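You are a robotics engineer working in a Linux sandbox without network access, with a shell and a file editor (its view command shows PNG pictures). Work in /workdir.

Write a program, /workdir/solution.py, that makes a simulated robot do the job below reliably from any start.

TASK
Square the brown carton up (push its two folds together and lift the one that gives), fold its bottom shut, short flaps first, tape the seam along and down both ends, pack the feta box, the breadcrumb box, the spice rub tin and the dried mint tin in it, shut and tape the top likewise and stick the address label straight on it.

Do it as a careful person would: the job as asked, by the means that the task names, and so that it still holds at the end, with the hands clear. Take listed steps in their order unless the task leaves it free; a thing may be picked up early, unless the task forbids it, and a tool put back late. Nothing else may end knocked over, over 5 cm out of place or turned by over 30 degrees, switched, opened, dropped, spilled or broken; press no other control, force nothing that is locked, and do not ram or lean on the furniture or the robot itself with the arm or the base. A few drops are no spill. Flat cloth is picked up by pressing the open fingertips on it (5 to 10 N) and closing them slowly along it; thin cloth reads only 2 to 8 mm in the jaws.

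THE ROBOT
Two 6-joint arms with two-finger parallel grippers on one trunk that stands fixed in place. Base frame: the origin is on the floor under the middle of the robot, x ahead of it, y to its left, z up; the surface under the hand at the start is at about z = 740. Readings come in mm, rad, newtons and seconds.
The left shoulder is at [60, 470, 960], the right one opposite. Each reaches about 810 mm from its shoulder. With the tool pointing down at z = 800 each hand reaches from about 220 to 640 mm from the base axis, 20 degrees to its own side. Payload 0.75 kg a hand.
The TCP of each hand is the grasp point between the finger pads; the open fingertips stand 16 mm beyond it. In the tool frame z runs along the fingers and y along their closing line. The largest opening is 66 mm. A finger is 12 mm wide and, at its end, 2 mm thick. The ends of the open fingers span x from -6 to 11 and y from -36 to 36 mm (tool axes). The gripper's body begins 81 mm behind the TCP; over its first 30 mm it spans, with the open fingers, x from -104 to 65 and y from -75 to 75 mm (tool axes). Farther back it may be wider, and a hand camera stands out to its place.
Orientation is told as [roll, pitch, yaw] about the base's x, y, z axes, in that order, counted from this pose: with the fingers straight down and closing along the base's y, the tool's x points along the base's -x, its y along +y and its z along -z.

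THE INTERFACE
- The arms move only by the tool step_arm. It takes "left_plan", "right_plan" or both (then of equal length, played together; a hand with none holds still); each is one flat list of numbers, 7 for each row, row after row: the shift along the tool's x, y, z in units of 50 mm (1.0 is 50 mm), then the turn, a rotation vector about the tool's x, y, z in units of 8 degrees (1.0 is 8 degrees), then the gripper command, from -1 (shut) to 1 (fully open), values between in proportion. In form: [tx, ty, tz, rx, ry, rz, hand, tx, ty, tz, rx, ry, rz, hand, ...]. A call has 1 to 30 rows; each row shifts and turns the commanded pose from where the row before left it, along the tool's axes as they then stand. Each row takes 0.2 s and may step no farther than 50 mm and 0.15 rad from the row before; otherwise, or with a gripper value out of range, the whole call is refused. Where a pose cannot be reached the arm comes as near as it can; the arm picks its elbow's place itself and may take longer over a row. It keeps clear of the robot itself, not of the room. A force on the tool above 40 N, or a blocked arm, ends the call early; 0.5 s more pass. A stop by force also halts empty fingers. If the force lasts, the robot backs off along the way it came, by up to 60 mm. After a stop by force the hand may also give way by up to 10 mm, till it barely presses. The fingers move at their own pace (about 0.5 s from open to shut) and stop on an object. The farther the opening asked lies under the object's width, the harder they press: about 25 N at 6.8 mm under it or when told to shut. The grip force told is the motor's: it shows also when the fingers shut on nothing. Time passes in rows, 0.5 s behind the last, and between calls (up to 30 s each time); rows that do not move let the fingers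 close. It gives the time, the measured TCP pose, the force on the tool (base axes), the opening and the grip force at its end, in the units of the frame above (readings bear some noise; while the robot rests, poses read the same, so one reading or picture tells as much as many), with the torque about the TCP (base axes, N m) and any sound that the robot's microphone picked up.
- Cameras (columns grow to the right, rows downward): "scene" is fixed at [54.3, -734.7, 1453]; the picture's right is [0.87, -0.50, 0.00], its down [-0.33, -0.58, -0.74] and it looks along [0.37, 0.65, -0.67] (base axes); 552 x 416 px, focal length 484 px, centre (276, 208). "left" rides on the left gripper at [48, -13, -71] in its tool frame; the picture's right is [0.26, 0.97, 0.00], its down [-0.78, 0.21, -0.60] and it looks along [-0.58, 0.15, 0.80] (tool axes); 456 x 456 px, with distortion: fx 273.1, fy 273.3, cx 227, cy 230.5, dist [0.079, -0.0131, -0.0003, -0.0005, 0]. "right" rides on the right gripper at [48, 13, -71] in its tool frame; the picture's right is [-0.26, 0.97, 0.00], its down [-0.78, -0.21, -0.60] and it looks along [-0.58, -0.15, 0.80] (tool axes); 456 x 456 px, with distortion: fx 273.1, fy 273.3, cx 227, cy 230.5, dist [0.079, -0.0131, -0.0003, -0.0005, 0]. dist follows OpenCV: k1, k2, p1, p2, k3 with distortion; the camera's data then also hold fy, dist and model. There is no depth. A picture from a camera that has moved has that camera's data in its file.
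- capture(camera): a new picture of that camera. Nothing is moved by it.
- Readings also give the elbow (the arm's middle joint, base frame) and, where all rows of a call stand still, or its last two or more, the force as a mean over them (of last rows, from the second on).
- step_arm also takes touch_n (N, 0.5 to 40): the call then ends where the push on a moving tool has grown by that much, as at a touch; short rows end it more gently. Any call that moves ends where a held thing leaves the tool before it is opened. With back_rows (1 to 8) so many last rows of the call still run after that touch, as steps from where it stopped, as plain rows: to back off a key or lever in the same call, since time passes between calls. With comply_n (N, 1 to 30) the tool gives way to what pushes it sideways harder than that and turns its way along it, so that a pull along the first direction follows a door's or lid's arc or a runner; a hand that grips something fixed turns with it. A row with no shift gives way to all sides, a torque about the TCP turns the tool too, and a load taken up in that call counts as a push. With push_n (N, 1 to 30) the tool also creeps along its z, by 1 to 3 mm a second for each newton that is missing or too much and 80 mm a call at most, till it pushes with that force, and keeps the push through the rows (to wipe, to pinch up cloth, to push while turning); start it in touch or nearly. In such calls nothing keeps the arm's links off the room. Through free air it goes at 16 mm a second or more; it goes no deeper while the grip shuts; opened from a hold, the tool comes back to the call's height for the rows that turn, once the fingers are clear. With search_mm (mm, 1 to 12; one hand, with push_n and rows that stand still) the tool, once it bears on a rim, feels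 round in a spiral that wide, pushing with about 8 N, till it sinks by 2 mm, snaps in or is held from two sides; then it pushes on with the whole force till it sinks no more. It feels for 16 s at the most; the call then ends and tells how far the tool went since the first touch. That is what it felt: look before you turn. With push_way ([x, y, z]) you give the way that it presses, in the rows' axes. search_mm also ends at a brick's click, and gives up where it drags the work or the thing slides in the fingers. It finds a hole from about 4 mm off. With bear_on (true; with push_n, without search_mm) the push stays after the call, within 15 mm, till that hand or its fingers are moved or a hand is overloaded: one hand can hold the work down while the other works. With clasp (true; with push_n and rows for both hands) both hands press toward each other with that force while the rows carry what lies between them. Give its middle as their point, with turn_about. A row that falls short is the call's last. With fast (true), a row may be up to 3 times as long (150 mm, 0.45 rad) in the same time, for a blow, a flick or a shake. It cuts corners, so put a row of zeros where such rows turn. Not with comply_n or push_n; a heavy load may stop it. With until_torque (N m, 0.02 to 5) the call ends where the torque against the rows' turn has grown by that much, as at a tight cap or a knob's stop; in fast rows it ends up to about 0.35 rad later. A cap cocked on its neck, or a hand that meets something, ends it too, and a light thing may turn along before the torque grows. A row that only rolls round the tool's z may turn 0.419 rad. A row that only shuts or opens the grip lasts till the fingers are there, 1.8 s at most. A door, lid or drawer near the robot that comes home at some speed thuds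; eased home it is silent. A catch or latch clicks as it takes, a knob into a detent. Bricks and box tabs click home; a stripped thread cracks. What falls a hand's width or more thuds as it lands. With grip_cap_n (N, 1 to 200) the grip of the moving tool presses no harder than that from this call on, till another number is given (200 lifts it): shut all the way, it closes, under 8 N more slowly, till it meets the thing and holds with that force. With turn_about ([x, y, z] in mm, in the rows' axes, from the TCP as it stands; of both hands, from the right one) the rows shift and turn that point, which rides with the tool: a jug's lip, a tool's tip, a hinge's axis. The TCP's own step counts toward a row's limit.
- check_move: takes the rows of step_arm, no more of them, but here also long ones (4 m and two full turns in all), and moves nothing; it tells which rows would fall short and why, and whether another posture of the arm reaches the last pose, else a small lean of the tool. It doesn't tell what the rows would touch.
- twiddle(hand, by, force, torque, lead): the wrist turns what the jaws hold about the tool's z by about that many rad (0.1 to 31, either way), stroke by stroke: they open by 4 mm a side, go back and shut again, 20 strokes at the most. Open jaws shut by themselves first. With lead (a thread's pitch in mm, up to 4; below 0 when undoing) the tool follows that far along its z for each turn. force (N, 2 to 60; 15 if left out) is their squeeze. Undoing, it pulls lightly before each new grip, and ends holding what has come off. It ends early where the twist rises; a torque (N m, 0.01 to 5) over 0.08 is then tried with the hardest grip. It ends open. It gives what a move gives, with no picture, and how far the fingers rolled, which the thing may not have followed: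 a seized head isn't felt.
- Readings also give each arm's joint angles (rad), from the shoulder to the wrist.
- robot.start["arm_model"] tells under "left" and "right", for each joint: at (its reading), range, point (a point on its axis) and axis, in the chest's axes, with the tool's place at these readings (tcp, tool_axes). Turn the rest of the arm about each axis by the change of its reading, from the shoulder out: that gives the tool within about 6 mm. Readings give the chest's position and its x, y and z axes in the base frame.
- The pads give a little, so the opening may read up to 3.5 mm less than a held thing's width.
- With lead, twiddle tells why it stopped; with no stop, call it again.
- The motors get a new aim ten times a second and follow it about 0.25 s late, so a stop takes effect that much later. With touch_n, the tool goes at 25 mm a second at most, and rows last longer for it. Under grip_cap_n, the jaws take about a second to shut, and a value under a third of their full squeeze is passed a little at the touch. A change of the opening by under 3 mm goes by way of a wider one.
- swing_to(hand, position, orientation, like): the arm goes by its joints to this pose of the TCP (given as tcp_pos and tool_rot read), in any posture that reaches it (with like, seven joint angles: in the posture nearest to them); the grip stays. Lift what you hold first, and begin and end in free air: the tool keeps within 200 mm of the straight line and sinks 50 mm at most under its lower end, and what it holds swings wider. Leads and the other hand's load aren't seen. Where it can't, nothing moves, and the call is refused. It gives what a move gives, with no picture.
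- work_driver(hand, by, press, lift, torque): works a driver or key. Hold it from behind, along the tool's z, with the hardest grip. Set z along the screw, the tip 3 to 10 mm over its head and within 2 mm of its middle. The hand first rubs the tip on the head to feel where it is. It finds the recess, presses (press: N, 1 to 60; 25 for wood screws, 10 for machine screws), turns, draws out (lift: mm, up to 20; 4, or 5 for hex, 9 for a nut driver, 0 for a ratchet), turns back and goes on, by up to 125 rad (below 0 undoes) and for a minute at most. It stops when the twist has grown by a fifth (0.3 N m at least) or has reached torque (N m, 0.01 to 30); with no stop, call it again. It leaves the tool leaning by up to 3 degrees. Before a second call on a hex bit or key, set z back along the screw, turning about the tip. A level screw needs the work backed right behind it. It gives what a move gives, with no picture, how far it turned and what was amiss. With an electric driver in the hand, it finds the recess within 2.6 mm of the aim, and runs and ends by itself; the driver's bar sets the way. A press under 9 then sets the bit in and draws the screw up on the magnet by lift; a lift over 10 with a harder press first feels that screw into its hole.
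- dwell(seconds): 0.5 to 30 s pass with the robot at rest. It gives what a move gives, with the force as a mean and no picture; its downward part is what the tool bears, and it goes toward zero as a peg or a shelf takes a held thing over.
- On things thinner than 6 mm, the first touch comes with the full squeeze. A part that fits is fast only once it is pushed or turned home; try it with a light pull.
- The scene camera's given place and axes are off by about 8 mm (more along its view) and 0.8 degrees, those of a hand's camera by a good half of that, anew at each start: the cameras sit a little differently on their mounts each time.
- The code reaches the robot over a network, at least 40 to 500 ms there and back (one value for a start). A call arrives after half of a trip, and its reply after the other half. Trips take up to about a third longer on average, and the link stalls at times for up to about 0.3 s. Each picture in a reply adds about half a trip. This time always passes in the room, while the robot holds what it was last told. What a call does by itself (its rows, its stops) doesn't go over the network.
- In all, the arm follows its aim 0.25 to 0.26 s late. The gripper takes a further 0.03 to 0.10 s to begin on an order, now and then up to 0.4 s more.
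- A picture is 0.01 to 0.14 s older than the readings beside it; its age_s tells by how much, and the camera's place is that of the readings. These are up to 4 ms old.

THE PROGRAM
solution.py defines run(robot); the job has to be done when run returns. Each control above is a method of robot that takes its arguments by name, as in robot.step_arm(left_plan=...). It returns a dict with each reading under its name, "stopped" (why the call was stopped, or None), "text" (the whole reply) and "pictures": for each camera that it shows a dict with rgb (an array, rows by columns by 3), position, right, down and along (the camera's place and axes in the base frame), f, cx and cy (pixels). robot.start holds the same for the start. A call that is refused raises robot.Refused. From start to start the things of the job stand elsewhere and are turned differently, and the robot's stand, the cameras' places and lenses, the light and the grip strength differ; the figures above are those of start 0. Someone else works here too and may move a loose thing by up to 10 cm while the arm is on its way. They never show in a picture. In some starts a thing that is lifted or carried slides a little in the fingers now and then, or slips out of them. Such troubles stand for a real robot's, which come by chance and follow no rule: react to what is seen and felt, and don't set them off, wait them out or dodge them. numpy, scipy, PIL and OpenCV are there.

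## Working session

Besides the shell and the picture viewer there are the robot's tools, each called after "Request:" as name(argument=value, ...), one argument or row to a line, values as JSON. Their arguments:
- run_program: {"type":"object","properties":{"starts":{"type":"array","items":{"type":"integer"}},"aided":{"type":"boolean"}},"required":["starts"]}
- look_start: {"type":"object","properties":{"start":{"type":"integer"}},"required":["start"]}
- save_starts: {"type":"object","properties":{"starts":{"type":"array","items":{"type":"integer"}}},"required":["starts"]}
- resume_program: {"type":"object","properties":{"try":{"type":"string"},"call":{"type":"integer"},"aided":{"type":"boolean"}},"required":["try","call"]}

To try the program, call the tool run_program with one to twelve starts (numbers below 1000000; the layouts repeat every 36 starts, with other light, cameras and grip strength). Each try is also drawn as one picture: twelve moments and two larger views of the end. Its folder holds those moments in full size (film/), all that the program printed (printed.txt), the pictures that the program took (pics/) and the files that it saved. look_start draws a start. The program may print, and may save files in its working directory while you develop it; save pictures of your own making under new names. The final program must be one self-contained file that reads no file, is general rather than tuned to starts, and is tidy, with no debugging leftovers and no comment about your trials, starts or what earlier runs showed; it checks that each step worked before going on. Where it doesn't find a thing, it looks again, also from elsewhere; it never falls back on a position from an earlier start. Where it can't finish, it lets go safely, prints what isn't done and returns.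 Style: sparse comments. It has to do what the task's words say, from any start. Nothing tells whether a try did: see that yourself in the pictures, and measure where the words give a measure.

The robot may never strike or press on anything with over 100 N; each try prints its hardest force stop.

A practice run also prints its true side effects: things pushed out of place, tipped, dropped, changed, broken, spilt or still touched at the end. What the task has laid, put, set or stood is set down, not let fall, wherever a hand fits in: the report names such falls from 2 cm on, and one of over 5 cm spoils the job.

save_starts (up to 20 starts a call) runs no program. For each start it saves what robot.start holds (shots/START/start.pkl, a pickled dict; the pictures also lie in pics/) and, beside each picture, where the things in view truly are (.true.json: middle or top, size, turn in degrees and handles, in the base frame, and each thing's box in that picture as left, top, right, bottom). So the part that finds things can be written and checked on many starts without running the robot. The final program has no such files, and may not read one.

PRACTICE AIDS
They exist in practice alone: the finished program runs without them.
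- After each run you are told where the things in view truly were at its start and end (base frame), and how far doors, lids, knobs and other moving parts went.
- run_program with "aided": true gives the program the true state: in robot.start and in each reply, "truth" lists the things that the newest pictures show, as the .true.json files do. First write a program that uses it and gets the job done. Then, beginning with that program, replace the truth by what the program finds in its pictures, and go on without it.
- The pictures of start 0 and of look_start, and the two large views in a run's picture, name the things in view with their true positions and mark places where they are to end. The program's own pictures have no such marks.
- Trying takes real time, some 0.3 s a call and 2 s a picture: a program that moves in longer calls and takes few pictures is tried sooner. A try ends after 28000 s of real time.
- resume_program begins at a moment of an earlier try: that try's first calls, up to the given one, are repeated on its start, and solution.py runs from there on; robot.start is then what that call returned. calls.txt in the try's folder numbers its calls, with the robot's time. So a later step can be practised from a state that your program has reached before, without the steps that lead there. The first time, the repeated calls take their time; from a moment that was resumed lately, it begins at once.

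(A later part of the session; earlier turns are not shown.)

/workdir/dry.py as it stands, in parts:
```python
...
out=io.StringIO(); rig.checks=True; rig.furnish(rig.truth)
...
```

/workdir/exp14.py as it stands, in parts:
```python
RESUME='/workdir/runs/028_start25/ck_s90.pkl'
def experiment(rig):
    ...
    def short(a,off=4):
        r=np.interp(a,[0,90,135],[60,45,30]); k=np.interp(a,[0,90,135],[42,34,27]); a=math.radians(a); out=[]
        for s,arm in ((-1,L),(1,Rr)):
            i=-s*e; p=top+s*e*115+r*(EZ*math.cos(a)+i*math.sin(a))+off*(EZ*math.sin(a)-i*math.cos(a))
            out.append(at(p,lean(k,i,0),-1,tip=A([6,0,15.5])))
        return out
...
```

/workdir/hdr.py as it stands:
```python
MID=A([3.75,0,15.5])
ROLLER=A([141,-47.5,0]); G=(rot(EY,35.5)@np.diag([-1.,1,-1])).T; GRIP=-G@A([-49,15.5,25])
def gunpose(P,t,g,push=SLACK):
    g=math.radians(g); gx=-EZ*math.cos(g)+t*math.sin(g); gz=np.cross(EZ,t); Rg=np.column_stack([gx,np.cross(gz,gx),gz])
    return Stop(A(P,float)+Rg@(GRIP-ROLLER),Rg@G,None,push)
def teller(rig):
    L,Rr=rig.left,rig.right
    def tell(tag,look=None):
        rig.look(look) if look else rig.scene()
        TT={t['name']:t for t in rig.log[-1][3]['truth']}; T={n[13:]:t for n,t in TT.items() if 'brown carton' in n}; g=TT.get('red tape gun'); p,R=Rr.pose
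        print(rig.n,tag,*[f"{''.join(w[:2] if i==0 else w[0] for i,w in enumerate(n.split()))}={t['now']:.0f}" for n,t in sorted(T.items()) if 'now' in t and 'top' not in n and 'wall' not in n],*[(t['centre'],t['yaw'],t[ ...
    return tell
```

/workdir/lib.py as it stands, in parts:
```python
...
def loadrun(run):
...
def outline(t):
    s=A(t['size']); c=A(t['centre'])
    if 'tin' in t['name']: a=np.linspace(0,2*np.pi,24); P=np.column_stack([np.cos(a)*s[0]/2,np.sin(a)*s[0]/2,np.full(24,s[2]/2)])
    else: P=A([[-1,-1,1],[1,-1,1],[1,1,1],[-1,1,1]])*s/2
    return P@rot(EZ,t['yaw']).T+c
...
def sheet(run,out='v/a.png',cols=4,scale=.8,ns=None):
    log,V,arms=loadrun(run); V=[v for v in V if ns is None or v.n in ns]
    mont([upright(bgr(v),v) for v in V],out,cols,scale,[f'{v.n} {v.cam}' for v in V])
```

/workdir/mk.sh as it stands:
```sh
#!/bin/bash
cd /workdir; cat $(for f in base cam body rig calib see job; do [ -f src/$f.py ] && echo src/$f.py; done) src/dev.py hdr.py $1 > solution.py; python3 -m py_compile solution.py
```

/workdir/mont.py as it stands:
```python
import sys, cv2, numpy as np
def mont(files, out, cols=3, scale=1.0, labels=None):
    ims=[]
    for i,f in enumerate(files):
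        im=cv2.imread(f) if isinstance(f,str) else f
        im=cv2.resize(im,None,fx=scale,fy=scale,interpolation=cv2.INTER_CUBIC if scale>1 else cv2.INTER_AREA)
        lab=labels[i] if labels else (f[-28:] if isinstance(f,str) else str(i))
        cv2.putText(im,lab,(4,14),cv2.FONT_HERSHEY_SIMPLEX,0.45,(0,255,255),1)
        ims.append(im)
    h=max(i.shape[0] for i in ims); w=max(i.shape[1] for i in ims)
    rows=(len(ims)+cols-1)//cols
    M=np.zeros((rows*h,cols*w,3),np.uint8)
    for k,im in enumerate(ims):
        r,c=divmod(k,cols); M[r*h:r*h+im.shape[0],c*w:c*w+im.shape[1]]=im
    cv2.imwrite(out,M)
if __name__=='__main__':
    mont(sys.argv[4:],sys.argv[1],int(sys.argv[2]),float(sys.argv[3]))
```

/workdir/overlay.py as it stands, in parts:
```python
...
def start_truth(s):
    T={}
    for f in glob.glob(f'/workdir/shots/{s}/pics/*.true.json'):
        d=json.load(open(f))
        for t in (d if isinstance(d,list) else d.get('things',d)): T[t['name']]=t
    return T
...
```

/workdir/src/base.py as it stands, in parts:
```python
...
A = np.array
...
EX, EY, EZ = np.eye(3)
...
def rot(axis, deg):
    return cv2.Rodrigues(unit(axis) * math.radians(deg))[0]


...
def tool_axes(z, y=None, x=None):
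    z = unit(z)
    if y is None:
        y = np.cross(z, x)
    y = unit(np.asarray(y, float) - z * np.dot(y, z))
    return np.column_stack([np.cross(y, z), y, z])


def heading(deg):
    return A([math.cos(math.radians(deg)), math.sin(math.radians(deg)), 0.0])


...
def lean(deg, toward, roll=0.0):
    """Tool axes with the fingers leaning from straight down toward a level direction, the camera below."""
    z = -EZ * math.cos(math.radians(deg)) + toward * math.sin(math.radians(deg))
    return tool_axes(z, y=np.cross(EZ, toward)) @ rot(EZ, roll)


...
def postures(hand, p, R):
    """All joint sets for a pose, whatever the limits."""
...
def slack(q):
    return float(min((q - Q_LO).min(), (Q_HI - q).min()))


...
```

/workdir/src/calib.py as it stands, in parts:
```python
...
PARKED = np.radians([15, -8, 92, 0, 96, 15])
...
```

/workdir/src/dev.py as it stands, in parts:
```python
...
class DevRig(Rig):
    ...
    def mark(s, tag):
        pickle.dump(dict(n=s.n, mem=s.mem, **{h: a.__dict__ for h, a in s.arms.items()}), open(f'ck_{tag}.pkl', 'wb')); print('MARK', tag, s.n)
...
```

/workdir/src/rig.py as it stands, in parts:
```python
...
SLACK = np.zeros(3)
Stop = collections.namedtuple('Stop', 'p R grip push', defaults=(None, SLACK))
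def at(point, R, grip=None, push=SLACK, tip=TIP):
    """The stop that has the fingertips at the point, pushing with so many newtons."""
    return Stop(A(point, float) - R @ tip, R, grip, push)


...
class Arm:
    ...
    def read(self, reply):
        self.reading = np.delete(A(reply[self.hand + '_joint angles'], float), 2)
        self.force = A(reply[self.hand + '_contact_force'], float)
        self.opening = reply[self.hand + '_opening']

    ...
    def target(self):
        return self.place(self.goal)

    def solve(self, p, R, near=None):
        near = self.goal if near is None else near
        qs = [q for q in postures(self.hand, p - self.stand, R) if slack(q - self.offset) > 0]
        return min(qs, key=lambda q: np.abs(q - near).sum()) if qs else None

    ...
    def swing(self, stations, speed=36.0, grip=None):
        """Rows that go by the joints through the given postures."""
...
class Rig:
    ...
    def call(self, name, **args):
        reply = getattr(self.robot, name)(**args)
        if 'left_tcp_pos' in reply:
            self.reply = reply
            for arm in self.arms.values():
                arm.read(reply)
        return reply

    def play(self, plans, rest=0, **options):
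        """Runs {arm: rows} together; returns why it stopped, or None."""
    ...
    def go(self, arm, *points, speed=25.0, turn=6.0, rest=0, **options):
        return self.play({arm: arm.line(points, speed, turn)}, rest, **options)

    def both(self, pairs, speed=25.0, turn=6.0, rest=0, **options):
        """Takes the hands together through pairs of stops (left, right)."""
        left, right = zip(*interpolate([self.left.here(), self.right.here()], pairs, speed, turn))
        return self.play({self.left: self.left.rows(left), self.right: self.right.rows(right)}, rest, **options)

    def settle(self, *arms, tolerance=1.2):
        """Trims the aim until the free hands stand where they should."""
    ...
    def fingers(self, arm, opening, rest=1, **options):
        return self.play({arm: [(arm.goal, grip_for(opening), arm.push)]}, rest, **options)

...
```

Request:
resume_program(
  try="028_start25",
  call=78,
  aided=true,
)

```text
start 25: the program ran to its end; ended at 242 s after 21 calls; force stops 0; side effects: none; picture: runs/032_start25/film.png
truly, at the start (base frame, mm): brown carton middle [460.0, -163.0, 742.0], turned -90.0 degrees; feta box middle [443.0, 239.0, 766.0], turned -92.0 degrees; brown carton inside top [415.0, -163.0, 823.0], turned -90.0 degrees; breadcrumb box middle [347.0, 243.0, 768.0], turned -92.0 degrees; spice rub tin middle [439.0, 129.0, 767.0], turned 178.0 degrees; dried mint tin middle [343.0, 133.0, 769.0], turned 178.0 degrees; address label middle [581.0, 60.0, 815.0], turned -90.0 degrees; goods board middle [393.0, 193.0, 744.0], turned 178.0 degrees; brown carton left bottom flap middle [372.0, -128.0, 748.0], turned to 0.0 degrees (shut 90.0, open 0.0); brown carton front bottom flap middle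 [368.0, -163.0, 742.0], turned to 0.0 degrees (shut 90.0, open 0.0); brown carton left wall middle [459.0, -128.0, 748.0], turned to 2.0 degrees (shut 90.0, open 0.0); label feeder middle [607.0, 60.0, 777.0], turned -90.0 degrees; brown carton back bottom flap middle [369.0, -323.0, 751.0], turned to 0.0 degrees (shut 90.0, open 0.0); brown carton right bottom flap middle [373.0, -358.0, 745.0], turned to -0.0 degrees (shut 90.0, open 0.0); brown carton back wall middle [460.0, -323.0, 751.0], turned to 178.0 degrees (shut 90.0, open 0.0); brown carton left top flap middle [547.0, -127.0, 748.0], turned to 0.0 degrees (shut 90.0, open 0.0)
truly, at the end (base frame, mm): brown carton middle [353.0, -170.0, 871.0], turned -63.0 degrees; brown carton inside top [425.0, -132.0, 916.0], turned -63.0 degrees; brown carton left bottom flap middle [391.0, -63.0, 921.0], turned to 85.9 degrees (shut 90.0, open 0.0); brown carton right bottom flap middle [460.0, -200.0, 927.0], turned to 77.2 degrees (shut 90.0, open 0.0); brown carton left wall middle [371.0, -27.0, 871.0], turned to 91.1 degrees (shut 90.0, open 0.0); brown carton right wall middle [479.0, -235.0, 871.0], turned to 91.1 degrees (shut 90.0, open 0.0); brown carton front bottom flap middle [353.0, -170.0, 963.0], turned to -0.5 degrees (shut 90.0, open 0.0); brown carton back bottom flap middle [497.0, -92.0, 963.0], turned to 0.0 degrees (shut 90.0, open 0.0); brown carton back wall middle [497.0, -92.0, 871.0], turned to 88.9 degrees (shut 90.0, open 0.0); brown carton left top flap middle [371.0, -27.0, 784.0], turned to 0.0 degrees (shut 90.0, open 0.0); brown carton right top flap middle [478.0, -235.0, 784.0], turned to -0.0 degrees (shut 90.0, open 0.0); brown carton front top flap middle [353.0, -170.0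, 780.0], turned to 0.2 degrees (shut 90.0, open 0.0); carton leaflet middle [762.0, -260.0, 873.0], turned -90.0 degrees; goods board middle [393.0, 193.0, 744.0], turned 178.0 degrees; red tape gun middle [442.0, -570.0, 769.0], turned 0.0 degrees
truly, parts that move: brown carton left bottom flap turns from 90 (shut) to 0 (open) degrees: 0 at the start, 0 to 140.7 on the way, 85.9 at the end; brown carton front bottom flap turns from 90 (shut) to 0 (open) degrees: 0 at the start, -0.5 to 0.2 on the way, -0.5 at the end; brown carton left wall turns from 90 (shut) to 0 (open) degrees: 2 at the start, 2 to 91.9 on the way, 91.1 at the end; brown carton back bottom flap turns from 90 (shut) to 0 (open) degrees: 0 at the start, 0 to 0 on the way, 0 at the end; brown carton right bottom flap turns from 90 (shut) to 0 (open) degrees: -0 at the start, -0 to 127.9 on the way, 77.2 at the end; brown carton back wall turns from 90 (shut) to 0 (open) degrees: 178 at the start, 88.1 to 178 on the way, 88.9 at the end; brown carton left top flap turns from 90 (shut) to 0 (open) degrees: 0 at the start, 0 to 0 on the way, 0 at the end; brown carton right wall turns from 90 (shut) to 0 (open) degrees: 91.2 at the start, 91.1 to 91.9 on the way, 91.1 at the end
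80 down babf=0 frbf=0 lebf=131 ribf=124 ([354.0, -171.0, 871.0], -63.0, 90) e [-0. -1. -0.] [-3.  7.  4.]
82 after 0 babf=0 frbf=0 lebf=70 ribf=65 ([354.0, -171.0, 871.0], -63.0, 90) e [ 1.  1. -8.] [-1.  1.  1.]
84 down babf=0 frbf=0 lebf=137 ribf=125 ([354.0, -171.0, 871.0], -63.0, 90) e [-1. -1. -4.] [-2.  5.  3.]
87 after 5 babf=0 frbf=0 lebf=82 ribf=75 ([354.0, -170.0, 871.0], -63.0, 90) e [ 1.  1. -7.] [-1.  1.  3.]
89 down babf=0 frbf=-0 lebf=138 ribf=126 ([354.0, -170.0, 871.0], -63.0, 90) e [-2. -1. -6.] [-3.  4.  2.]
92 after 20 babf=0 frbf=-0 lebf=85 ribf=77 ([353.0, -170.0, 871.0], -63.0, 90) e [ 0.  2. -8.] [-0.  1.  3.]
94 down babf=0 frbf=-0 lebf=141 ribf=126 ([353.0, -170.0, 871.0], -63.0, 90) e [-2. -0. -5.] [-2.  5.  3.]
97 after 30 babf=0 frbf=-0 lebf=86 ribf=77 ([353.0, -170.0, 871.0], -63.0, 90) e [ 0.  1. -8.] [ 0. -0.  2.]
99 later babf=0 frbf=-0 lebf=86 ribf=77 ([353.0, -170.0, 871.0], -63.0, 90) e [-1.  2. -6.] [1. 0. 7.]
MARK short 99
```

```bash
cd /workdir
cat > exp15.py <<'E'
RESUME='/workdir/runs/032_start25/ck_short.pkl'
def experiment(rig):
    L,Rr=rig.left,rig.right; tell=teller(rig)
    C=A([425,-131,922]); e=heading(-63); n=np.cross(EZ,e)
    def long(a,r=None,off=None,up=0,back=0,F=None):
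        r=r or np.interp(a,[0,90],[68,56]); off=np.interp(a,[0,90],[5,4]) if off is None else off; F=np.interp(a,[0,20,90],[1,4,5]) if F is None else F; a=math.radians(a); out=[]
        for s,R,x in ((-1,lean(62,heading(-76)),6),(1,lean(50,heading(100)),-4)):
            i=s*n; N=EZ*math.sin(a)-i*math.cos(a); p=C+e*(x+s*back)-i*80+r*(EZ*math.cos(a)+i*math.sin(a))+off*N+EZ*up
            out.append(at(p,R,-1,-N*F,tip=A([6,0,15.5])))
        return out
    rig.both([tuple(Stop(a.target[0]+EZ*50+s*e*50,a.target[1]) for a,s in ((L,-1),(Rr,1)))])
    rig.both([long(0,None,30,10,140,0),long(0,None,28,0,0,0)],20); rig.settle(L,Rr); rig.mark('ready')
    rig.both([long(0),long(10),long(20)],8); tell(20); T=rig.truth
    if T['brown carton back bottom flap']['now']<11 and not rig.checks:
        rig.both([long(20,F=8)],8); tell('harder')
        if T['brown carton back bottom flap']['now']<14: return
    for b in (50,90): rig.both([long(a) for a in range(b-20-10*(b==90),b+1,10)],10); tell(b)
    rig.call('dwell',seconds=8)
    rig.both([long(a,None,9,F=0) for a in range(80,29,-10)],10); tell('released')
    rig.both([long(30,None,20,60,60,0)]); p,R=Rr.target; rig.go(Rr,Stop(p+e*80,R)); rig.mark('long')
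    RL=lean(55,heading(-68)); hold=C-e*60
    rig.go(L,at(hold+EZ*100,RL,1),at(hold+EZ*60,RL)); rig.go(L,at(hold+EZ*3.5,RL,push=-EZ*8),at(hold+EZ*3.5,RL,push=-EZ*14),speed=8); tell('held')
    if T['brown carton back bottom flap']['now']<70 and not rig.checks: return
    t=rig.mem['T']['red tape gun']; Rg=rot(EZ,t['yaw']); p=A(t['centre'])+Rg@(GRIP+EZ*2); R=Rg@G
    rig.play({Rr:Rr.swing([Rr.solve(p+EZ*200,R,PARKED)],grip=.6)}); rig.go(Rr,Stop(p+EZ*40,R)); rig.settle(Rr); rig.go(Rr,Stop(p,R),speed=10); rig.settle(Rr); rig.fingers(Rr,0)
    Rr.load=(0.45,G.T@(A([20,0,0])-GRIP)); rig.go(Rr,Stop(p+EZ*250,R),speed=15)
    P=C+e*135+EZ*15.5; s=gunpose(P+EZ*40+e*20,-e,-20); rig.play({Rr:Rr.swing([Rr.solve(s.p,s.R)],speed=20)}); rig.settle(Rr); tell('near',L); rig.mark('gun')
    P=C+e*100+EZ*15.5
    rig.go(Rr,gunpose(P+EZ*20,-e,-30),gunpose(P,-e,-30),gunpose(P,-e,-30,-EZ*10),speed=8); tell('press',L)
    rig.go(Rr,gunpose(P-e*80,-e,-30,-EZ*10),speed=8); tell('rolled',L)
    rig.go(Rr,gunpose(P-e*80+EZ*40,-e,-30),speed=8); tell('up',L); tell('s')
E
./mk.sh exp15.py && python3 dry.py
```

```text
dry ok 130 calls 57 sCHK 100 n=3
CHK 101 n=14
CHK 102 n=7
CHK 104 n=6
CHK 106 n=7
CHK 109 n=12
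CHK 111 n=4
CHK 112 n=4
CHK 113 n=5
CHK 114 n=10 l:sing=14@6
CHK 116 n=16
CHK 117 n=7
CHK 118 n=4 r:gun=-4@3 r:table=4@3
CHK 119 n=1 r:gun=-10@0 r:table=4@0
CHK 120 n=17 r:gun=-10@0
CHK 121 n=57 r:lim=11@56
CHK 124 n=17
CHK 126 n=10
CHK 128 n=5
```

Request:
resume_program(
  try="032_start25",
  call=99,
  aided=true,
)

```text
start 25: the program ran to its end; ended at 255 s after 9 calls; force stops 0; side effects: kit carton front bottom is still touched; kit carton back bottom is still touched; picture: runs/033_start25/film.png
truly, at the start (base frame, mm): brown carton middle [460.0, -163.0, 742.0], turned -90.0 degrees; feta box middle [443.0, 239.0, 766.0], turned -92.0 degrees; brown carton inside top [415.0, -163.0, 823.0], turned -90.0 degrees; breadcrumb box middle [347.0, 243.0, 768.0], turned -92.0 degrees; spice rub tin middle [439.0, 129.0, 767.0], turned 178.0 degrees; dried mint tin middle [343.0, 133.0, 769.0], turned 178.0 degrees; address label middle [581.0, 60.0, 815.0], turned -90.0 degrees; goods board middle [393.0, 193.0, 744.0], turned 178.0 degrees; brown carton left bottom flap middle [372.0, -128.0, 748.0], turned to 0.0 degrees (shut 90.0, open 0.0); brown carton front bottom flap middle [368.0, -163.0, 742.0], turned to 0.0 degrees (shut 90.0, open 0.0); brown carton left wall middle [459.0, -128.0, 748.0], turned to 2.0 degrees (shut 90.0, open 0.0); label feeder middle [607.0, 60.0, 777.0], turned -90.0 degrees; brown carton back bottom flap middle [369.0, -323.0, 751.0], turned to 0.0 degrees (shut 90.0, open 0.0); brown carton right bottom flap middle [373.0, -358.0, 745.0], turned to -0.0 degrees (shut 90.0, open 0.0); brown carton back wall middle [460.0, -323.0, 751.0], turned to 178.0 degrees (shut 90.0, open 0.0);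 brown carton left top flap middle [547.0, -127.0, 748.0], turned to 0.0 degrees (shut 90.0, open 0.0)
truly, at the end (base frame, mm): brown carton middle [355.0, -170.0, 871.0], turned -59.0 degrees; breadcrumb box middle [347.0, 243.0, 768.0], turned -92.0 degrees; dried mint tin middle [343.0, 133.0, 769.0], turned 178.0 degrees; brown carton front bottom flap middle [364.0, -164.0, 961.0], turned to 15.5 degrees (shut 90.0, open 0.0); brown carton back bottom flap middle [490.0, -91.0, 962.0], turned to 11.3 degrees (shut 90.0, open 0.0); brown carton right bottom flap middle [465.0, -194.0, 926.0], turned to 78.3 degrees (shut 90.0, open 0.0); brown carton back wall middle [497.0, -87.0, 871.0], turned to 90.5 degrees (shut 90.0, open 0.0); brown carton left bottom flap middle [387.0, -63.0, 921.0], turned to 85.8 degrees (shut 90.0, open 0.0); brown carton right wall middle [485.0, -229.0, 871.0], turned to 89.5 degrees (shut 90.0, open 0.0); brown carton left wall middle [366.0, -28.0, 871.0], turned to 89.5 degrees (shut 90.0, open 0.0); brown carton front top flap middle [354.0, -170.0, 780.0], turned to -2.2 degrees (shut 90.0, open 0.0); brown carton right top flap middle [485.0, -229.0, 784.0], turned to -0.0 degrees (shut 90.0, open 0.0); brown carton left top flap middle [366.0, -28.0, 784.0], turned to 0.0 degrees (shut 90.0, open 0.0); label feeder middle [607.0, 60.0, 777.0], turned -90.0 degrees; carton leaflet middle [762.0, -260.0, 873.0], turned -90.0 degrees; goods board middle [393.0, 193.0, 744.0], turned 178.0 degrees
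truly, parts that move: brown carton left bottom flap turns from 90 (shut) to 0 (open) degrees: 0 at the start, 0 to 140.7 on the way, 85.8 at the end; brown carton front bottom flap turns from 90 (shut) to 0 (open) degrees: 0 at the start, -0.5 to 15.5 on the way, 15.5 at the end; brown carton left wall turns from 90 (shut) to 0 (open) degrees: 2 at the start, 2 to 91.9 on the way, 89.5 at the end; brown carton back bottom flap turns from 90 (shut) to 0 (open) degrees: 0 at the start, 0 to 11.3 on the way, 11.3 at the end; brown carton right bottom flap turns from 90 (shut) to 0 (open) degrees: -0 at the start, -0 to 127.9 on the way, 78.3 at the end; brown carton back wall turns from 90 (shut) to 0 (open) degrees: 178 at the start, 88.1 to 178 on the way, 90.5 at the end; brown carton left top flap turns from 90 (shut) to 0 (open) degrees: 0 at the start, 0 to 0 on the way, 0 at the end; brown carton right wall turns from 90 (shut) to 0 (open) degrees: 91.2 at the start, 89.5 to 91.9 on the way, 89.5 at the end
MARK ready 104
106 20 babf=11 frbf=14 lebf=86 ribf=78 ([354.0, -170.0, 871.0], -60.0, 90) e [15.  9.  3.] [-2. -3.  2.]
108 harder babf=11 frbf=15 lebf=86 ribf=78 ([355.0, -170.0, 871.0], -59.0, 90) e [15. 10.  4.] [-1. -1.  1.]
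```

```bash
cd /workdir && python3 - <<'E'
s=open('exp15.py').read()
s=s.replace("032_start25/ck_short","028_start25/ck_s90")
s=s.replace("    def long(","""    def short(a,off=4,F=5):
        r=np.interp(a,[0,90,150],[60,45,32]); k=np.interp(a,[0,90,150],[42,34,16]); a=math.radians(a); out=[]
        for s in (-1,1):
            i=-s*e; N=EZ*math.sin(a)-i*math.cos(a); p=C-EZ*4.5+s*e*115+r*(EZ*math.cos(a)+i*math.sin(a))+off*N
            out.append(at(p,lean(k,i,0),-1,-N*F*(s>0),tip=A([9,0,15.5])))
        return out
    rig.both([short(a) for a in range(90,151,10)],10); tell('down',Rr); rig.call('dwell',seconds=8)
    rig.both([short(a,6,0) for a in range(140,59,-10)],8); tell('after',Rr); rig.mark('short')
    def long(""",1)
open('exp15.py','w').write(s)
E
./mk.sh exp15.py && python3 dry.py 2>&1 | head -8
```

```text
CHK 79 n=8
CHK 82 n=11
CHK 84 n=3
CHK 85 n=14
CHK 86 n=7
CHK 88 n=6
CHK 90 n=7
CHK 93 n=12
```

Request:
resume_program(
  try="028_start25",
  call=78,
  aided=true,
)

```text
start 25: the program ran to its end; ended at 239 s after 44 calls; force stops 0; side effects: kit carton back bottom is still touched; kit carton front bottom is still touched; kit gun is still touched; picture: runs/034_start25/film.png
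truly, at the start (base frame, mm): brown carton middle [460.0, -163.0, 742.0], turned -90.0 degrees; feta box middle [443.0, 239.0, 766.0], turned -92.0 degrees; brown carton inside top [415.0, -163.0, 823.0], turned -90.0 degrees; breadcrumb box middle [347.0, 243.0, 768.0], turned -92.0 degrees; spice rub tin middle [439.0, 129.0, 767.0], turned 178.0 degrees; dried mint tin middle [343.0, 133.0, 769.0], turned 178.0 degrees; address label middle [581.0, 60.0, 815.0], turned -90.0 degrees; goods board middle [393.0, 193.0, 744.0], turned 178.0 degrees; brown carton left bottom flap middle [372.0, -128.0, 748.0], turned to 0.0 degrees (shut 90.0, open 0.0); brown carton front bottom flap middle [368.0, -163.0, 742.0], turned to 0.0 degrees (shut 90.0, open 0.0); brown carton left wall middle [459.0, -128.0, 748.0], turned to 2.0 degrees (shut 90.0, open 0.0); label feeder middle [607.0, 60.0, 777.0], turned -90.0 degrees; brown carton back bottom flap middle [369.0, -323.0, 751.0], turned to 0.0 degrees (shut 90.0, open 0.0); brown carton right bottom flap middle [373.0, -358.0, 745.0], turned to -0.0 degrees (shut 90.0, open 0.0); brown carton back wall middle [460.0, -323.0, 751.0], turned to 178.0 degrees (shut 90.0, open 0.0); brown carton left top flap middle [547.0, -127.0, 748.0], turned to 0.0 degrees (shut 90.0, open 0.0)
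truly, at the end (base frame, mm): brown carton middle [352.0, -174.0, 871.0], turned -59.0 degrees; feta box middle [443.0, 239.0, 766.0], turned -92.0 degrees; brown carton inside top [422.0, -131.0, 916.0], turned -59.0 degrees; breadcrumb box middle [347.0, 243.0, 768.0], turned -92.0 degrees; dried mint tin middle [343.0, 133.0, 769.0], turned 178.0 degrees; address label middle [581.0, 60.0, 815.0], turned -90.0 degrees; brown carton left bottom flap middle [382.0, -66.0, 918.0], turned to 90.6 degrees (shut 90.0, open 0.0); brown carton back bottom flap middle [457.0, -110.0, 922.0], turned to 90.3 degrees (shut 90.0, open 0.0); brown carton left wall middle [361.0, -31.0, 871.0], turned to 89.7 degrees (shut 90.0, open 0.0); brown carton front bottom flap middle [387.0, -152.0, 922.0], turned to 90.3 degrees (shut 90.0, open 0.0); red tape gun middle [423.0, -127.0, 1112.0], turned -60.0 degrees; brown carton right bottom flap middle [461.0, -196.0, 918.0], turned to 90.5 degrees (shut 90.0, open 0.0); brown carton front top flap middle [352.0, -173.0, 780.0], turned to 0.6 degrees (shut 90.0, open 0.0); brown carton right wall middle [483.0, -231.0, 871.0], turned to 89.7 degrees (shut 90.0, open 0.0); brown carton right top flap middle [482.0, -231.0, 784.0], turned to -0.0 degrees (shut 90.0, open 0.0); label feeder middle [607.0, 60.0, 777.0], turned -90.0 degrees
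truly, parts that move: brown carton left bottom flap turns from 90 (shut) to 0 (open) degrees: 0 at the start, 0 to 142.4 on the way, 90.6 at the end; brown carton front bottom flap turns from 90 (shut) to 0 (open) degrees: 0 at the start, 0 to 90.3 on the way, 90.3 at the end; brown carton left wall turns from 90 (shut) to 0 (open) degrees: 2 at the start, 2 to 92.2 on the way, 89.7 at the end; brown carton back bottom flap turns from 90 (shut) to 0 (open) degrees: 0 at the start, 0 to 90.3 on the way, 90.3 at the end; brown carton right bottom flap turns from 90 (shut) to 0 (open) degrees: -0 at the start, -0 to 137.9 on the way, 90.5 at the end; brown carton back wall turns from 90 (shut) to 0 (open) degrees: 178 at the start, 87.8 to 178 on the way, 90.3 at the end; brown carton left top flap turns from 90 (shut) to 0 (open) degrees: 0 at the start, 0 to 0 on the way, 0 at the end; brown carton right wall turns from 90 (shut) to 0 (open) degrees: 91.2 at the start, 89 to 92.2 on the way, 89.7 at the end
80 down babf=0 frbf=0 lebf=142 ribf=138 ([354.0, -172.0, 871.0], -63.0, 90) e [-1. -2. -1.] [1. 0. 6.]
83 after babf=0 frbf=0 lebf=86 ribf=83 ([353.0, -171.0, 871.0], -63.0, 90) e [ 1.  0. -8.] [-1.  1.  3.]
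MARK short 83
MARK ready 88
90 20 babf=16 frbf=20 lebf=86 ribf=84 ([352.0, -173.0, 871.0], -59.0, 90) e [ 6.  4. -0.] [-0. -1.  0.]
92 50 babf=40 frbf=52 lebf=88 ribf=87 ([352.0, -173.0, 871.0], -59.0, 90) e [7. 4. 6.] [-1.  1. -1.]
94 90 babf=90 frbf=90 lebf=90 ribf=90 ([352.0, -174.0, 871.0], -59.0, 90) e [ 0.  2. -2.] [-0.  0.  0.]
97 released babf=53 frbf=53 lebf=88 ribf=88 ([352.0, -174.0, 871.0], -59.0, 90) e [ 1.  1. -8.] [-0.  0.  0.]
MARK long 99
102 held babf=90 frbf=90 lebf=90 ribf=90 ([352.0, -174.0, 871.0], -59.0, 90) e [ 0. -2.  5.] [ 1. -0. -1.]
115 near babf=90 frbf=90 lebf=90 ribf=90 ([352.0, -174.0, 871.0], -59.0, 90) e [-1. -1.  5.] [-0.  1.  0.] [-49.  18.  25.] [ 27.   2. -30.]
MARK gun 115
116 SOUND rip
117 press babf=90 frbf=90 lebf=91 ribf=90 ([352.0, -174.0, 871.0], -59.0, 90) e [-1. -1.  5.] [ 1.  1. -2.] [-62.  18.  33.] [ 13.  -5. -19.]
118 SOUND rip
119 rolled babf=90 frbf=90 lebf=91 ribf=90 ([352.0, -174.0, 871.0], -59.0, 90) e [-1. -1.  5.] [  3.  -1. -13.] [-51.  25.  26.] [ 21.  -4. -29.]
120 SOUND rip
121 up babf=90 frbf=90 lebf=91 ribf=90 ([352.0, -174.0, 871.0], -59.0, 90) e [-1. -1.  5.] [-0.  2. -9.] [-54.  20.  29.] [ 20.   1. -28.]
122 s babf=90 frbf=90 lebf=91 ribf=90 ([352.0, -174.0, 871.0], -59.0, 90) e [-1. -1.  5.] [-0.  2. -9.] [-54.  20.  29.] [ 20.   1. -28.]
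```

```bash
cd /workdir
python3 -c "
from lib import *
sheet('034',cols=3,scale=1,ns=[97,115,117,119,121,122])
log,V,a=loadrun('034')
for e in log:
    if e[0] in (116,118,120): print(e[3]['text'][-420:].replace(chr(10),' | '), e[3]['right_contact_force'])
"
```

```text
11.2] | right_torque: [-0.47, -0.26, -0.02] | right_opening: 21.6 | right_gripper_force: 29.9 | right_joint angles: [0.991, 0.044, 0.0, 1.656, -1.107, 0.869, -2.585] | right_elbow: [100.1, -409.0, 1257.1] | right joints allow a turn about the tool's z of: [5.585, -0.349] | chest position: [-0.5, 0.2, 960.1] | chest axes: [[1.0, 0.0, 0.0005], [0.0, 1.0, -0.0001], [-0.0005, 0.0001, 1.0]] | heard: rip | stops so far: 2, the hardest at 44 N [0.3, 2.5, 11.2]
 -1.4] | right_torque: [-0.37, -0.31, 0.15] | right_opening: 23.1 | right_gripper_force: 30.1 | right_joint angles: [1.159, 0.201, 0.0, 1.478, -1.124, 1.045, -2.515] | right_elbow: [106.9, -361.9, 1242.0] | right joints allow a turn about the tool's z of: [5.411, -0.524] | chest position: [-0.4, 0.1, 960.1] | chest axes: [[1.0, 0.0, 0.0004], [0.0, 1.0, -0.0001], [-0.0004, 0.0001, 1.0]] | heard: rip | stops so far: 2, the hardest at 44 N [-2.2, -8.1, -1.4]
2.6, -8.0, -7.6] | right_torque: [0.31, -0.03, 0.13] | right_opening: 21.6 | right_gripper_force: 30.7 | right_joint angles: [1.166, 0.19, 0.0, 1.344, -1.056, 1.117, -2.59] | right_elbow: [105.1, -364.0, 1243.0] | right joints allow a turn about the tool's z of: [5.585, -0.349] | chest position: [-0.4, 0.1, 960.1] | chest axes: [[1.0, 0.0, 0.0003], [0.0, 1.0, 0.0], [-0.0003, 0.0, 1.0]] | heard: rip | stops so far: 2, the hardest at 44 N [-2.6, -8.0, -7.6]
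```

View /workdir/v/a.png

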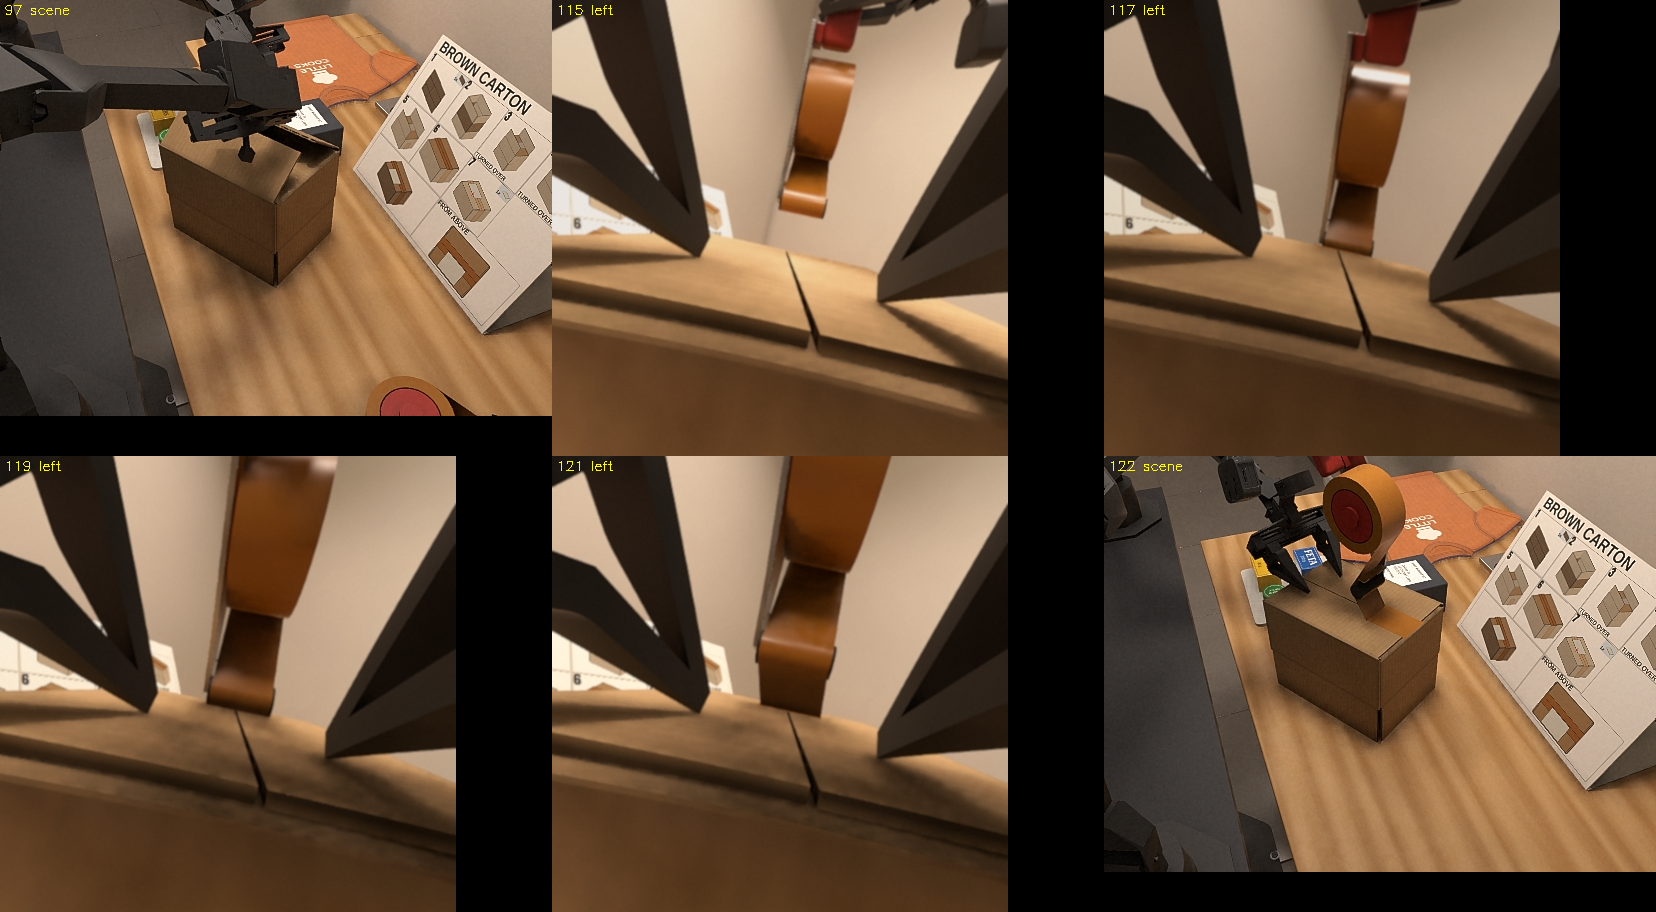

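```bash
cd /workdir && cat > exp16.py <<'E'
RESUME='/workdir/runs/034_start25/ck_gun.pkl'
def experiment(rig):
    L,Rr=rig.left,rig.right; tell=teller(rig)
    C=A([422,-131,925.5]); e=heading(-59); n=np.cross(EZ,e); t=-e
    RL=L.target[1]; hold=C+e*15
    rig.go(L,at(C-e*60+EZ*14,RL),at(hold+EZ*14,RL),at(hold,RL,push=-EZ*8),at(hold,RL,push=-EZ*22),speed=10); tell('held')
    def G_(x,h,g,push=SLACK): return gunpose(C+e*x+EZ*h,t,g,push)
    rig.go(Rr,G_(160,20,-10),G_(150,-40,-3),speed=10,turn=3); rig.settle(Rr); tell('before'); rig.mark('wall')
    rig.go(Rr,G_(130,-40,-3),G_(130,-40,-3,t*4),speed=4); tell('wall'); print(Rr.force)
    rig.go(Rr,G_(130,-20,-3,t*3+EZ*6),G_(130,3,-3,t*3+EZ*6),speed=5); tell('edge'); print(Rr.force)
    rig.go(Rr,G_(126,12,-3,t*6+EZ*3),G_(112,13,-3,t*7-EZ*3),G_(75,12,-3,t*7-EZ*8),speed=5); tell('top'); print(Rr.force); rig.mark('top')
    p=hold+n*62-e*35; R2=lean(58,heading(-88),0)
    rig.go(L,at(hold+EZ*15,RL),at(hold+EZ*25-e*40,RL,-1),at(p+EZ*25,R2),at(p,R2,push=-EZ*18),speed=10); tell('aside'); rig.mark('aside')
    rig.go(Rr,G_(0,12,-10,t*7-EZ*8),G_(-90,12,-25,t*7-EZ*8),speed=8,turn=2); tell('far'); print(Rr.force); rig.mark('far')
E
./mk.sh exp16.py && python3 dry.py 2>&1 | tail -12; python3 -c "
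import cv2
from mont import mont
a=cv2.imread('start0/pics/000_scene.png'); b=cv2.imread('runs/018_start25/pics/'+sorted(__import__('os').listdir('runs/018_start25/pics'))[1]); print(a.shape)
mont([a],'v/a.png',1,1,[''])"
```

```text
  File "solution.py", line 654, in experiment
    rig.go(Rr,G_(160,20,-10),G_(150,-40,-3),speed=10,turn=3); rig.settle(Rr); tell('before'); rig.mark('wall')
    ~~~~~~^^^^^^^^^^^^^^^^^^^^^^^^^^^^^^^^^^^^^^^^^^^^^^^^^^
  File "solution.py", line 365, in go
    return self.play({arm: arm.line(points, speed, turn)}, rest, **options)
                           ~~~~~~~~^^^^^^^^^^^^^^^^^^^^^
  File "solution.py", line 295, in line
    return self.rows([stop for stop, in interpolate([self.here()], [[s] for s in stops], speed, turn)])
           ~~~~~~~~~^^^^^^^^^^^^^^^^^^^^^^^^^^^^^^^^^^^^^^^^^^^^^^^^^^^^^^^^^^^^^^^^^^^^^^^^^^^^^^^^^^^
  File "solution.py", line 302, in rows
    raise Failed(f'the {self.hand} arm cannot reach {np.round(stop.p)}')
Failed: the right arm cannot reach [ 496. -244. 1161.]
(416, 552, 3)
```

Request:
resume_program(
  try="034_start25",
  call=115,
  aided=true,
)

```text
start 25: the program ran to its end; ended at 233 s after 2 calls; force stops 0; side effects: kit carton back bottom is still touched; kit carton front bottom is still touched; kit gun is still touched; picture: runs/035_start25/film.png
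truly, at the start (base frame, mm): brown carton middle [460.0, -163.0, 742.0], turned -90.0 degrees; feta box middle [443.0, 239.0, 766.0], turned -92.0 degrees; brown carton inside top [415.0, -163.0, 823.0], turned -90.0 degrees; breadcrumb box middle [347.0, 243.0, 768.0], turned -92.0 degrees; spice rub tin middle [439.0, 129.0, 767.0], turned 178.0 degrees; dried mint tin middle [343.0, 133.0, 769.0], turned 178.0 degrees; address label middle [581.0, 60.0, 815.0], turned -90.0 degrees; goods board middle [393.0, 193.0, 744.0], turned 178.0 degrees; brown carton left bottom flap middle [372.0, -128.0, 748.0], turned to 0.0 degrees (shut 90.0, open 0.0); brown carton front bottom flap middle [368.0, -163.0, 742.0], turned to 0.0 degrees (shut 90.0, open 0.0); brown carton left wall middle [459.0, -128.0, 748.0], turned to 2.0 degrees (shut 90.0, open 0.0); label feeder middle [607.0, 60.0, 777.0], turned -90.0 degrees; brown carton back bottom flap middle [369.0, -323.0, 751.0], turned to 0.0 degrees (shut 90.0, open 0.0); brown carton right bottom flap middle [373.0, -358.0, 745.0], turned to -0.0 degrees (shut 90.0, open 0.0); brown carton back wall middle [460.0, -323.0, 751.0], turned to 178.0 degrees (shut 90.0, open 0.0); brown carton left top flap middle [547.0, -127.0, 748.0], turned to 0.0 degrees (shut 90.0, open 0.0)
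truly, at the end (base frame, mm): brown carton middle [352.0, -174.0, 871.0], turned -59.0 degrees; brown carton inside top [422.0, -131.0, 916.0], turned -59.0 degrees; breadcrumb box middle [347.0, 243.0, 768.0], turned -92.0 degrees; dried mint tin middle [343.0, 133.0, 769.0], turned 178.0 degrees; address label middle [581.0, 60.0, 815.0], turned -90.0 degrees; brown carton front bottom flap middle [387.0, -152.0, 922.0], turned to 90.3 degrees (shut 90.0, open 0.0); brown carton back bottom flap middle [457.0, -110.0, 922.0], turned to 90.3 degrees (shut 90.0, open 0.0); brown carton right bottom flap middle [462.0, -196.0, 918.0], turned to 90.0 degrees (shut 90.0, open 0.0); brown carton left bottom flap middle [382.0, -66.0, 918.0], turned to 90.0 degrees (shut 90.0, open 0.0); red tape gun middle [495.0, -267.0, 1129.0], turned -61.0 degrees; brown carton right wall middle [483.0, -231.0, 871.0], turned to 89.7 degrees (shut 90.0, open 0.0); brown carton left wall middle [361.0, -31.0, 871.0], turned to 89.7 degrees (shut 90.0, open 0.0); brown carton front top flap middle [352.0, -173.0, 780.0], turned to 0.6 degrees (shut 90.0, open 0.0); brown carton right top flap middle [482.0, -231.0, 784.0], turned to -0.0 degrees (shut 90.0, open 0.0); label feeder middle [607.0, 60.0, 777.0], turned -90.0 degrees; carton leaflet middle [762.0, -260.0, 873.0], turned -90.0 degrees
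truly, parts that move: brown carton left bottom flap turns from 90 (shut) to 0 (open) degrees: 0 at the start, 0 to 142.4 on the way, 90 at the end; brown carton front bottom flap turns from 90 (shut) to 0 (open) degrees: 0 at the start, 0 to 90.3 on the way, 90.3 at the end; brown carton left wall turns from 90 (shut) to 0 (open) degrees: 2 at the start, 2 to 92.2 on the way, 89.7 at the end; brown carton back bottom flap turns from 90 (shut) to 0 (open) degrees: 0 at the start, 0 to 90.3 on the way, 90.3 at the end; brown carton right bottom flap turns from 90 (shut) to 0 (open) degrees: -0 at the start, -0 to 137.9 on the way, 90 at the end; brown carton back wall turns from 90 (shut) to 0 (open) degrees: 178 at the start, 87.8 to 178 on the way, 90.3 at the end; brown carton left top flap turns from 90 (shut) to 0 (open) degrees: 0 at the start, 0 to 0 on the way, 0 at the end; brown carton right wall turns from 90 (shut) to 0 (open) degrees: 91.2 at the start, 89 to 92.2 on the way, 89.7 at the end
117 held babf=90 frbf=90 lebf=90 ribf=90 ([352.0, -174.0, 871.0], -59.0, 90) e [-1. -0.  4.] [-0.  0.  3.] [-50.  17.  26.] [ 26.   2. -29.]
Traceback (most recent call last):
  File "solution.py", line 365, in go
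    return self.play({arm: arm.line(points, speed, turn)}, rest, **options)
                           ~~~~~~~~^^^^^^^^^^^^^^^^^^^^^
  File "solution.py", line 295, in line
    return self.rows([stop for stop, in interpolate([self.here()], [[s] for s in stops], speed, turn)])
           ~~~~~~~~~^^^^^^^^^^^^^^^^^^^^^^^^^^^^^^^^^^^^^^^^^^^^^^^^^^^^^^^^^^^^^^^^^^^^^^^^^^^^^^^^^^^
  File "solution.py", line 302, in rows
    raise Failed(f'the {self.hand} arm cannot reach {np.round(stop.p)}')
<run_path>.Failed: the right arm cannot reach [ 496. -244. 1161.]
```

```bash
cd /workdir && cat > feas2.py <<'E'
from lib import *
ROLLER=A([141,-47.5,0])
def gunpose(P,t,g,G,GRIP):
    g=math.radians(g); gx=-EZ*math.cos(g)+t*math.sin(g); gz=np.cross(EZ,t); Rg=np.column_stack([gx,np.cross(gz,gx),gz])
    return P+Rg@(GRIP-ROLLER),Rg@G
def grip(kind,gam):
    z=A([math.sin(math.radians(gam)),0,-math.cos(math.radians(gam))]); return tool_axes(z,y=EY if kind=='A' else -EY)
path=[(-150,-45,-5),(-130,-45,-5),(-130,12,-8),(-60,12,-20),(60,12,-35),(115,12,-45),(131,0,-53),(131,-70,-53),(140,-70,-28)]
if __name__=='__main__':
 for kind,gam,GRIP in (('A',35.5,A([-54,-16.5,-8])),('B',57,A([-54,-16.5,-4])),('B',20,A([-54,-16.5,-4])),('A',0,A([-54,-16.5,-4]))):
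  G=grip(kind,gam)
  for xc,yc in ((390,-130),(450,-130),(390,-220),(450,-220)):
    out=[]
    for head in range(0,360,15):
      t=heading(head); best=None
      for br in (0,1):
        sl=9; W=[]; s5=9
        for top in (925,845):
          c=A([xc,yc,top]); q=None
          for a,b in zip(path,path[1:]):
            for s,h,g in np.linspace(a,b,4):
              p,R=gunpose(c+t*s+EZ*h,t,g,G,GRIP); qs=postures('right',p,R)
              if not qs: sl=-9; continue
              n=qs[br] if q is None else min(qs,key=lambda x:np.abs(x-q).sum())
              if q is not None and np.abs(n-q).max()>.9: sl=min(sl,-5)
              q=n; sl=min(sl,slack(q)); W.append(p-200*R[:,2]); s5=min(s5,abs(q[4]))
        if best is None or sl>best[0]: best=(sl,br,A(W)[A(W)[:,0].argmin()] if W else 0,s5)
      if best[0]>0: out.append(f'{head}:{math.degrees(best[0]):.0f}/{best[1]}/({best[2][0]:.0f},{best[2][1]:.0f})/s{math.degrees(best[3]):.0f}')
    print(kind,gam,xc,yc,*out)
E
python3 feas2.py
```

```text
A 35.5 390 -130
A 35.5 450 -130
A 35.5 390 -220 105:4/1/(147,88)/s6
A 35.5 450 -220
B 57 390 -130 135:21/0/(32,80)/s41 150:39/0/(-11,-20)/s44 165:38/0/(-25,-127)/s38 180:7/0/(-12,-235)/s25
B 57 450 -130 135:21/0/(92,80)/s46 150:31/0/(49,-20)/s44
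B 57 390 -220 120:19/0/(98,76)/s37 135:33/0/(32,-10)/s42 150:43/0/(-11,-110)/s41 165:39/0/(-25,-217)/s35 180:20/0/(-12,-325)/s26
B 57 450 -220 120:20/0/(158,76)/s40 135:38/0/(92,-10)/s44 150:44/0/(49,-110)/s39 165:24/0/(35,-217)/s27
B 20 390 -130 195:6/1/(126,-391)/s38
B 20 450 -130 150:45/1/(79,-128)/s2 180:17/1/(127,-314)/s17
B 20 390 -220 105:22/1/(129,44)/s2
B 20 450 -220 150:33/1/(79,-218)/s5 180:5/1/(127,-404)/s29
A 0 390 -130 105:10/0/(131,78)/s37 180:17/0/(122,-326)/s44 195:14/0/(182,-389)/s75
A 0 450 -130 105:8/0/(191,78)/s32 165:0/0/(140,-250)/s37 180:14/0/(182,-326)/s55
A 0 390 -220 90:14/0/(194,-384)/s46 180:2/0/(122,-416)/s54 195:10/0/(182,-479)/s87 210:4/0/(256,-524)/s95
A 0 450 -220 90:10/0/(254,-384)/s39 165:12/0/(140,-340)/s41 180:12/0/(182,-416)/s71
```

View /workdir/v/a.png

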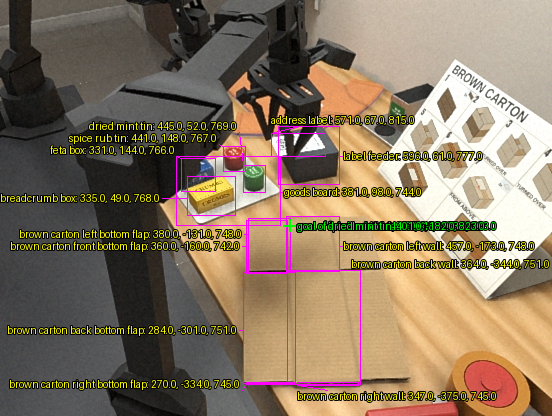

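```bash
cd /workdir
cat > lay.py <<'E'
from overlay import *
from feas2 import grip
for s in range(36):
    T=start_truth(s); row=[s]
    if 'goods board' in T:
        t=T['goods board']; o=outline(t); o=o[np.argsort(o[:,1])[:2],:2]; row+=['B',*o.round().astype(int).tolist()]
    if 'label feeder' in T: t=T['label feeder']; row+=['F',A(t['centre'][:2],int),int(t['yaw'])]
    if 'red tape gun' in T:
        t=T['red tape gun']; Rg=rot(EZ,t['yaw']); row+=['G',A(t['centre'][:2],int),int(t['yaw'])]
        for gam in (0,35):
            q=postures('right',A(t['centre'])+Rg@A([-54,-16.5,-4]),Rg@grip('B',gam)); row+=[np.degrees(q[0][3:]).round().astype(int)]
    print(*row)
from feas2 import gunpose
for g,s in ((-5,-130),(-53,131)): print(np.degrees(postures('right',*gunpose(A([430,-150,880])+heading(130)*s,heading(130),g,grip('B',57),A([-54,-16.5,-4])))[0]).round())
E
python3 lay.py
```

```text
0 B [280, -6] [489, 2] F [596  61] -104
1 B [465, 56] [268, 87] F [622 126] -73
2 B [431, -64] [234, -29]
3 B [468, 73] [269, 87]
4 B [456, 89] [250, 129]
5 B [288, 105] [498, 116] F [604 173] -69
6 B [488, 87] [278, 91]
7 B [480, 201] [270, 212]
8 B [472, 55] [273, 69]
9 B [300, -56] [505, -12]
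10 B [260, 51] [469, 59]
11 B [480, -46] [270, -35]
12 B [447, 154] [237, 165]
13 B [339, 62] [538, 79]
14 B [277, 39] [485, 65] F [609 161] -53
15 B [473, -46] [263, -35] G [ 437 -586] 2 [  0  35 155] [123  23  24]
16 B [258, -32] [458, -25]
17 B [347, 75] [543, 116]
18 B [276, 20] [476, 27] F [589  -7] -67
19 B [285, 28] [483, 52]
20 B [287, 159] [486, 169]
21 B [258, 72] [467, 80] F [620  75] -97
22 B [277, 102] [487, 117]
23 B [298, 64] [491, 115] F [611  82] -59
24 B [461, 37] [254, 74]
25 B [489, 85] [289, 92] F [607  60] -90
26
27 B [295, 117] [504, 136] F [604 155] -97
28 B [434, 29] [235, 46]
29 B [505, -93] [295, -82]
30 B [336, 13] [545, 35]
31 B [460, 113] [262, 137] F [588  29] -87
32 B [450, 174] [251, 191]
33 B [481, 102] [283, 123]
34 B [281, 2] [490, 24]
35
[ 22.   8.  82.   7.  56. -21.]
[ 87.  47.  42. -60.  97.  26.]
```

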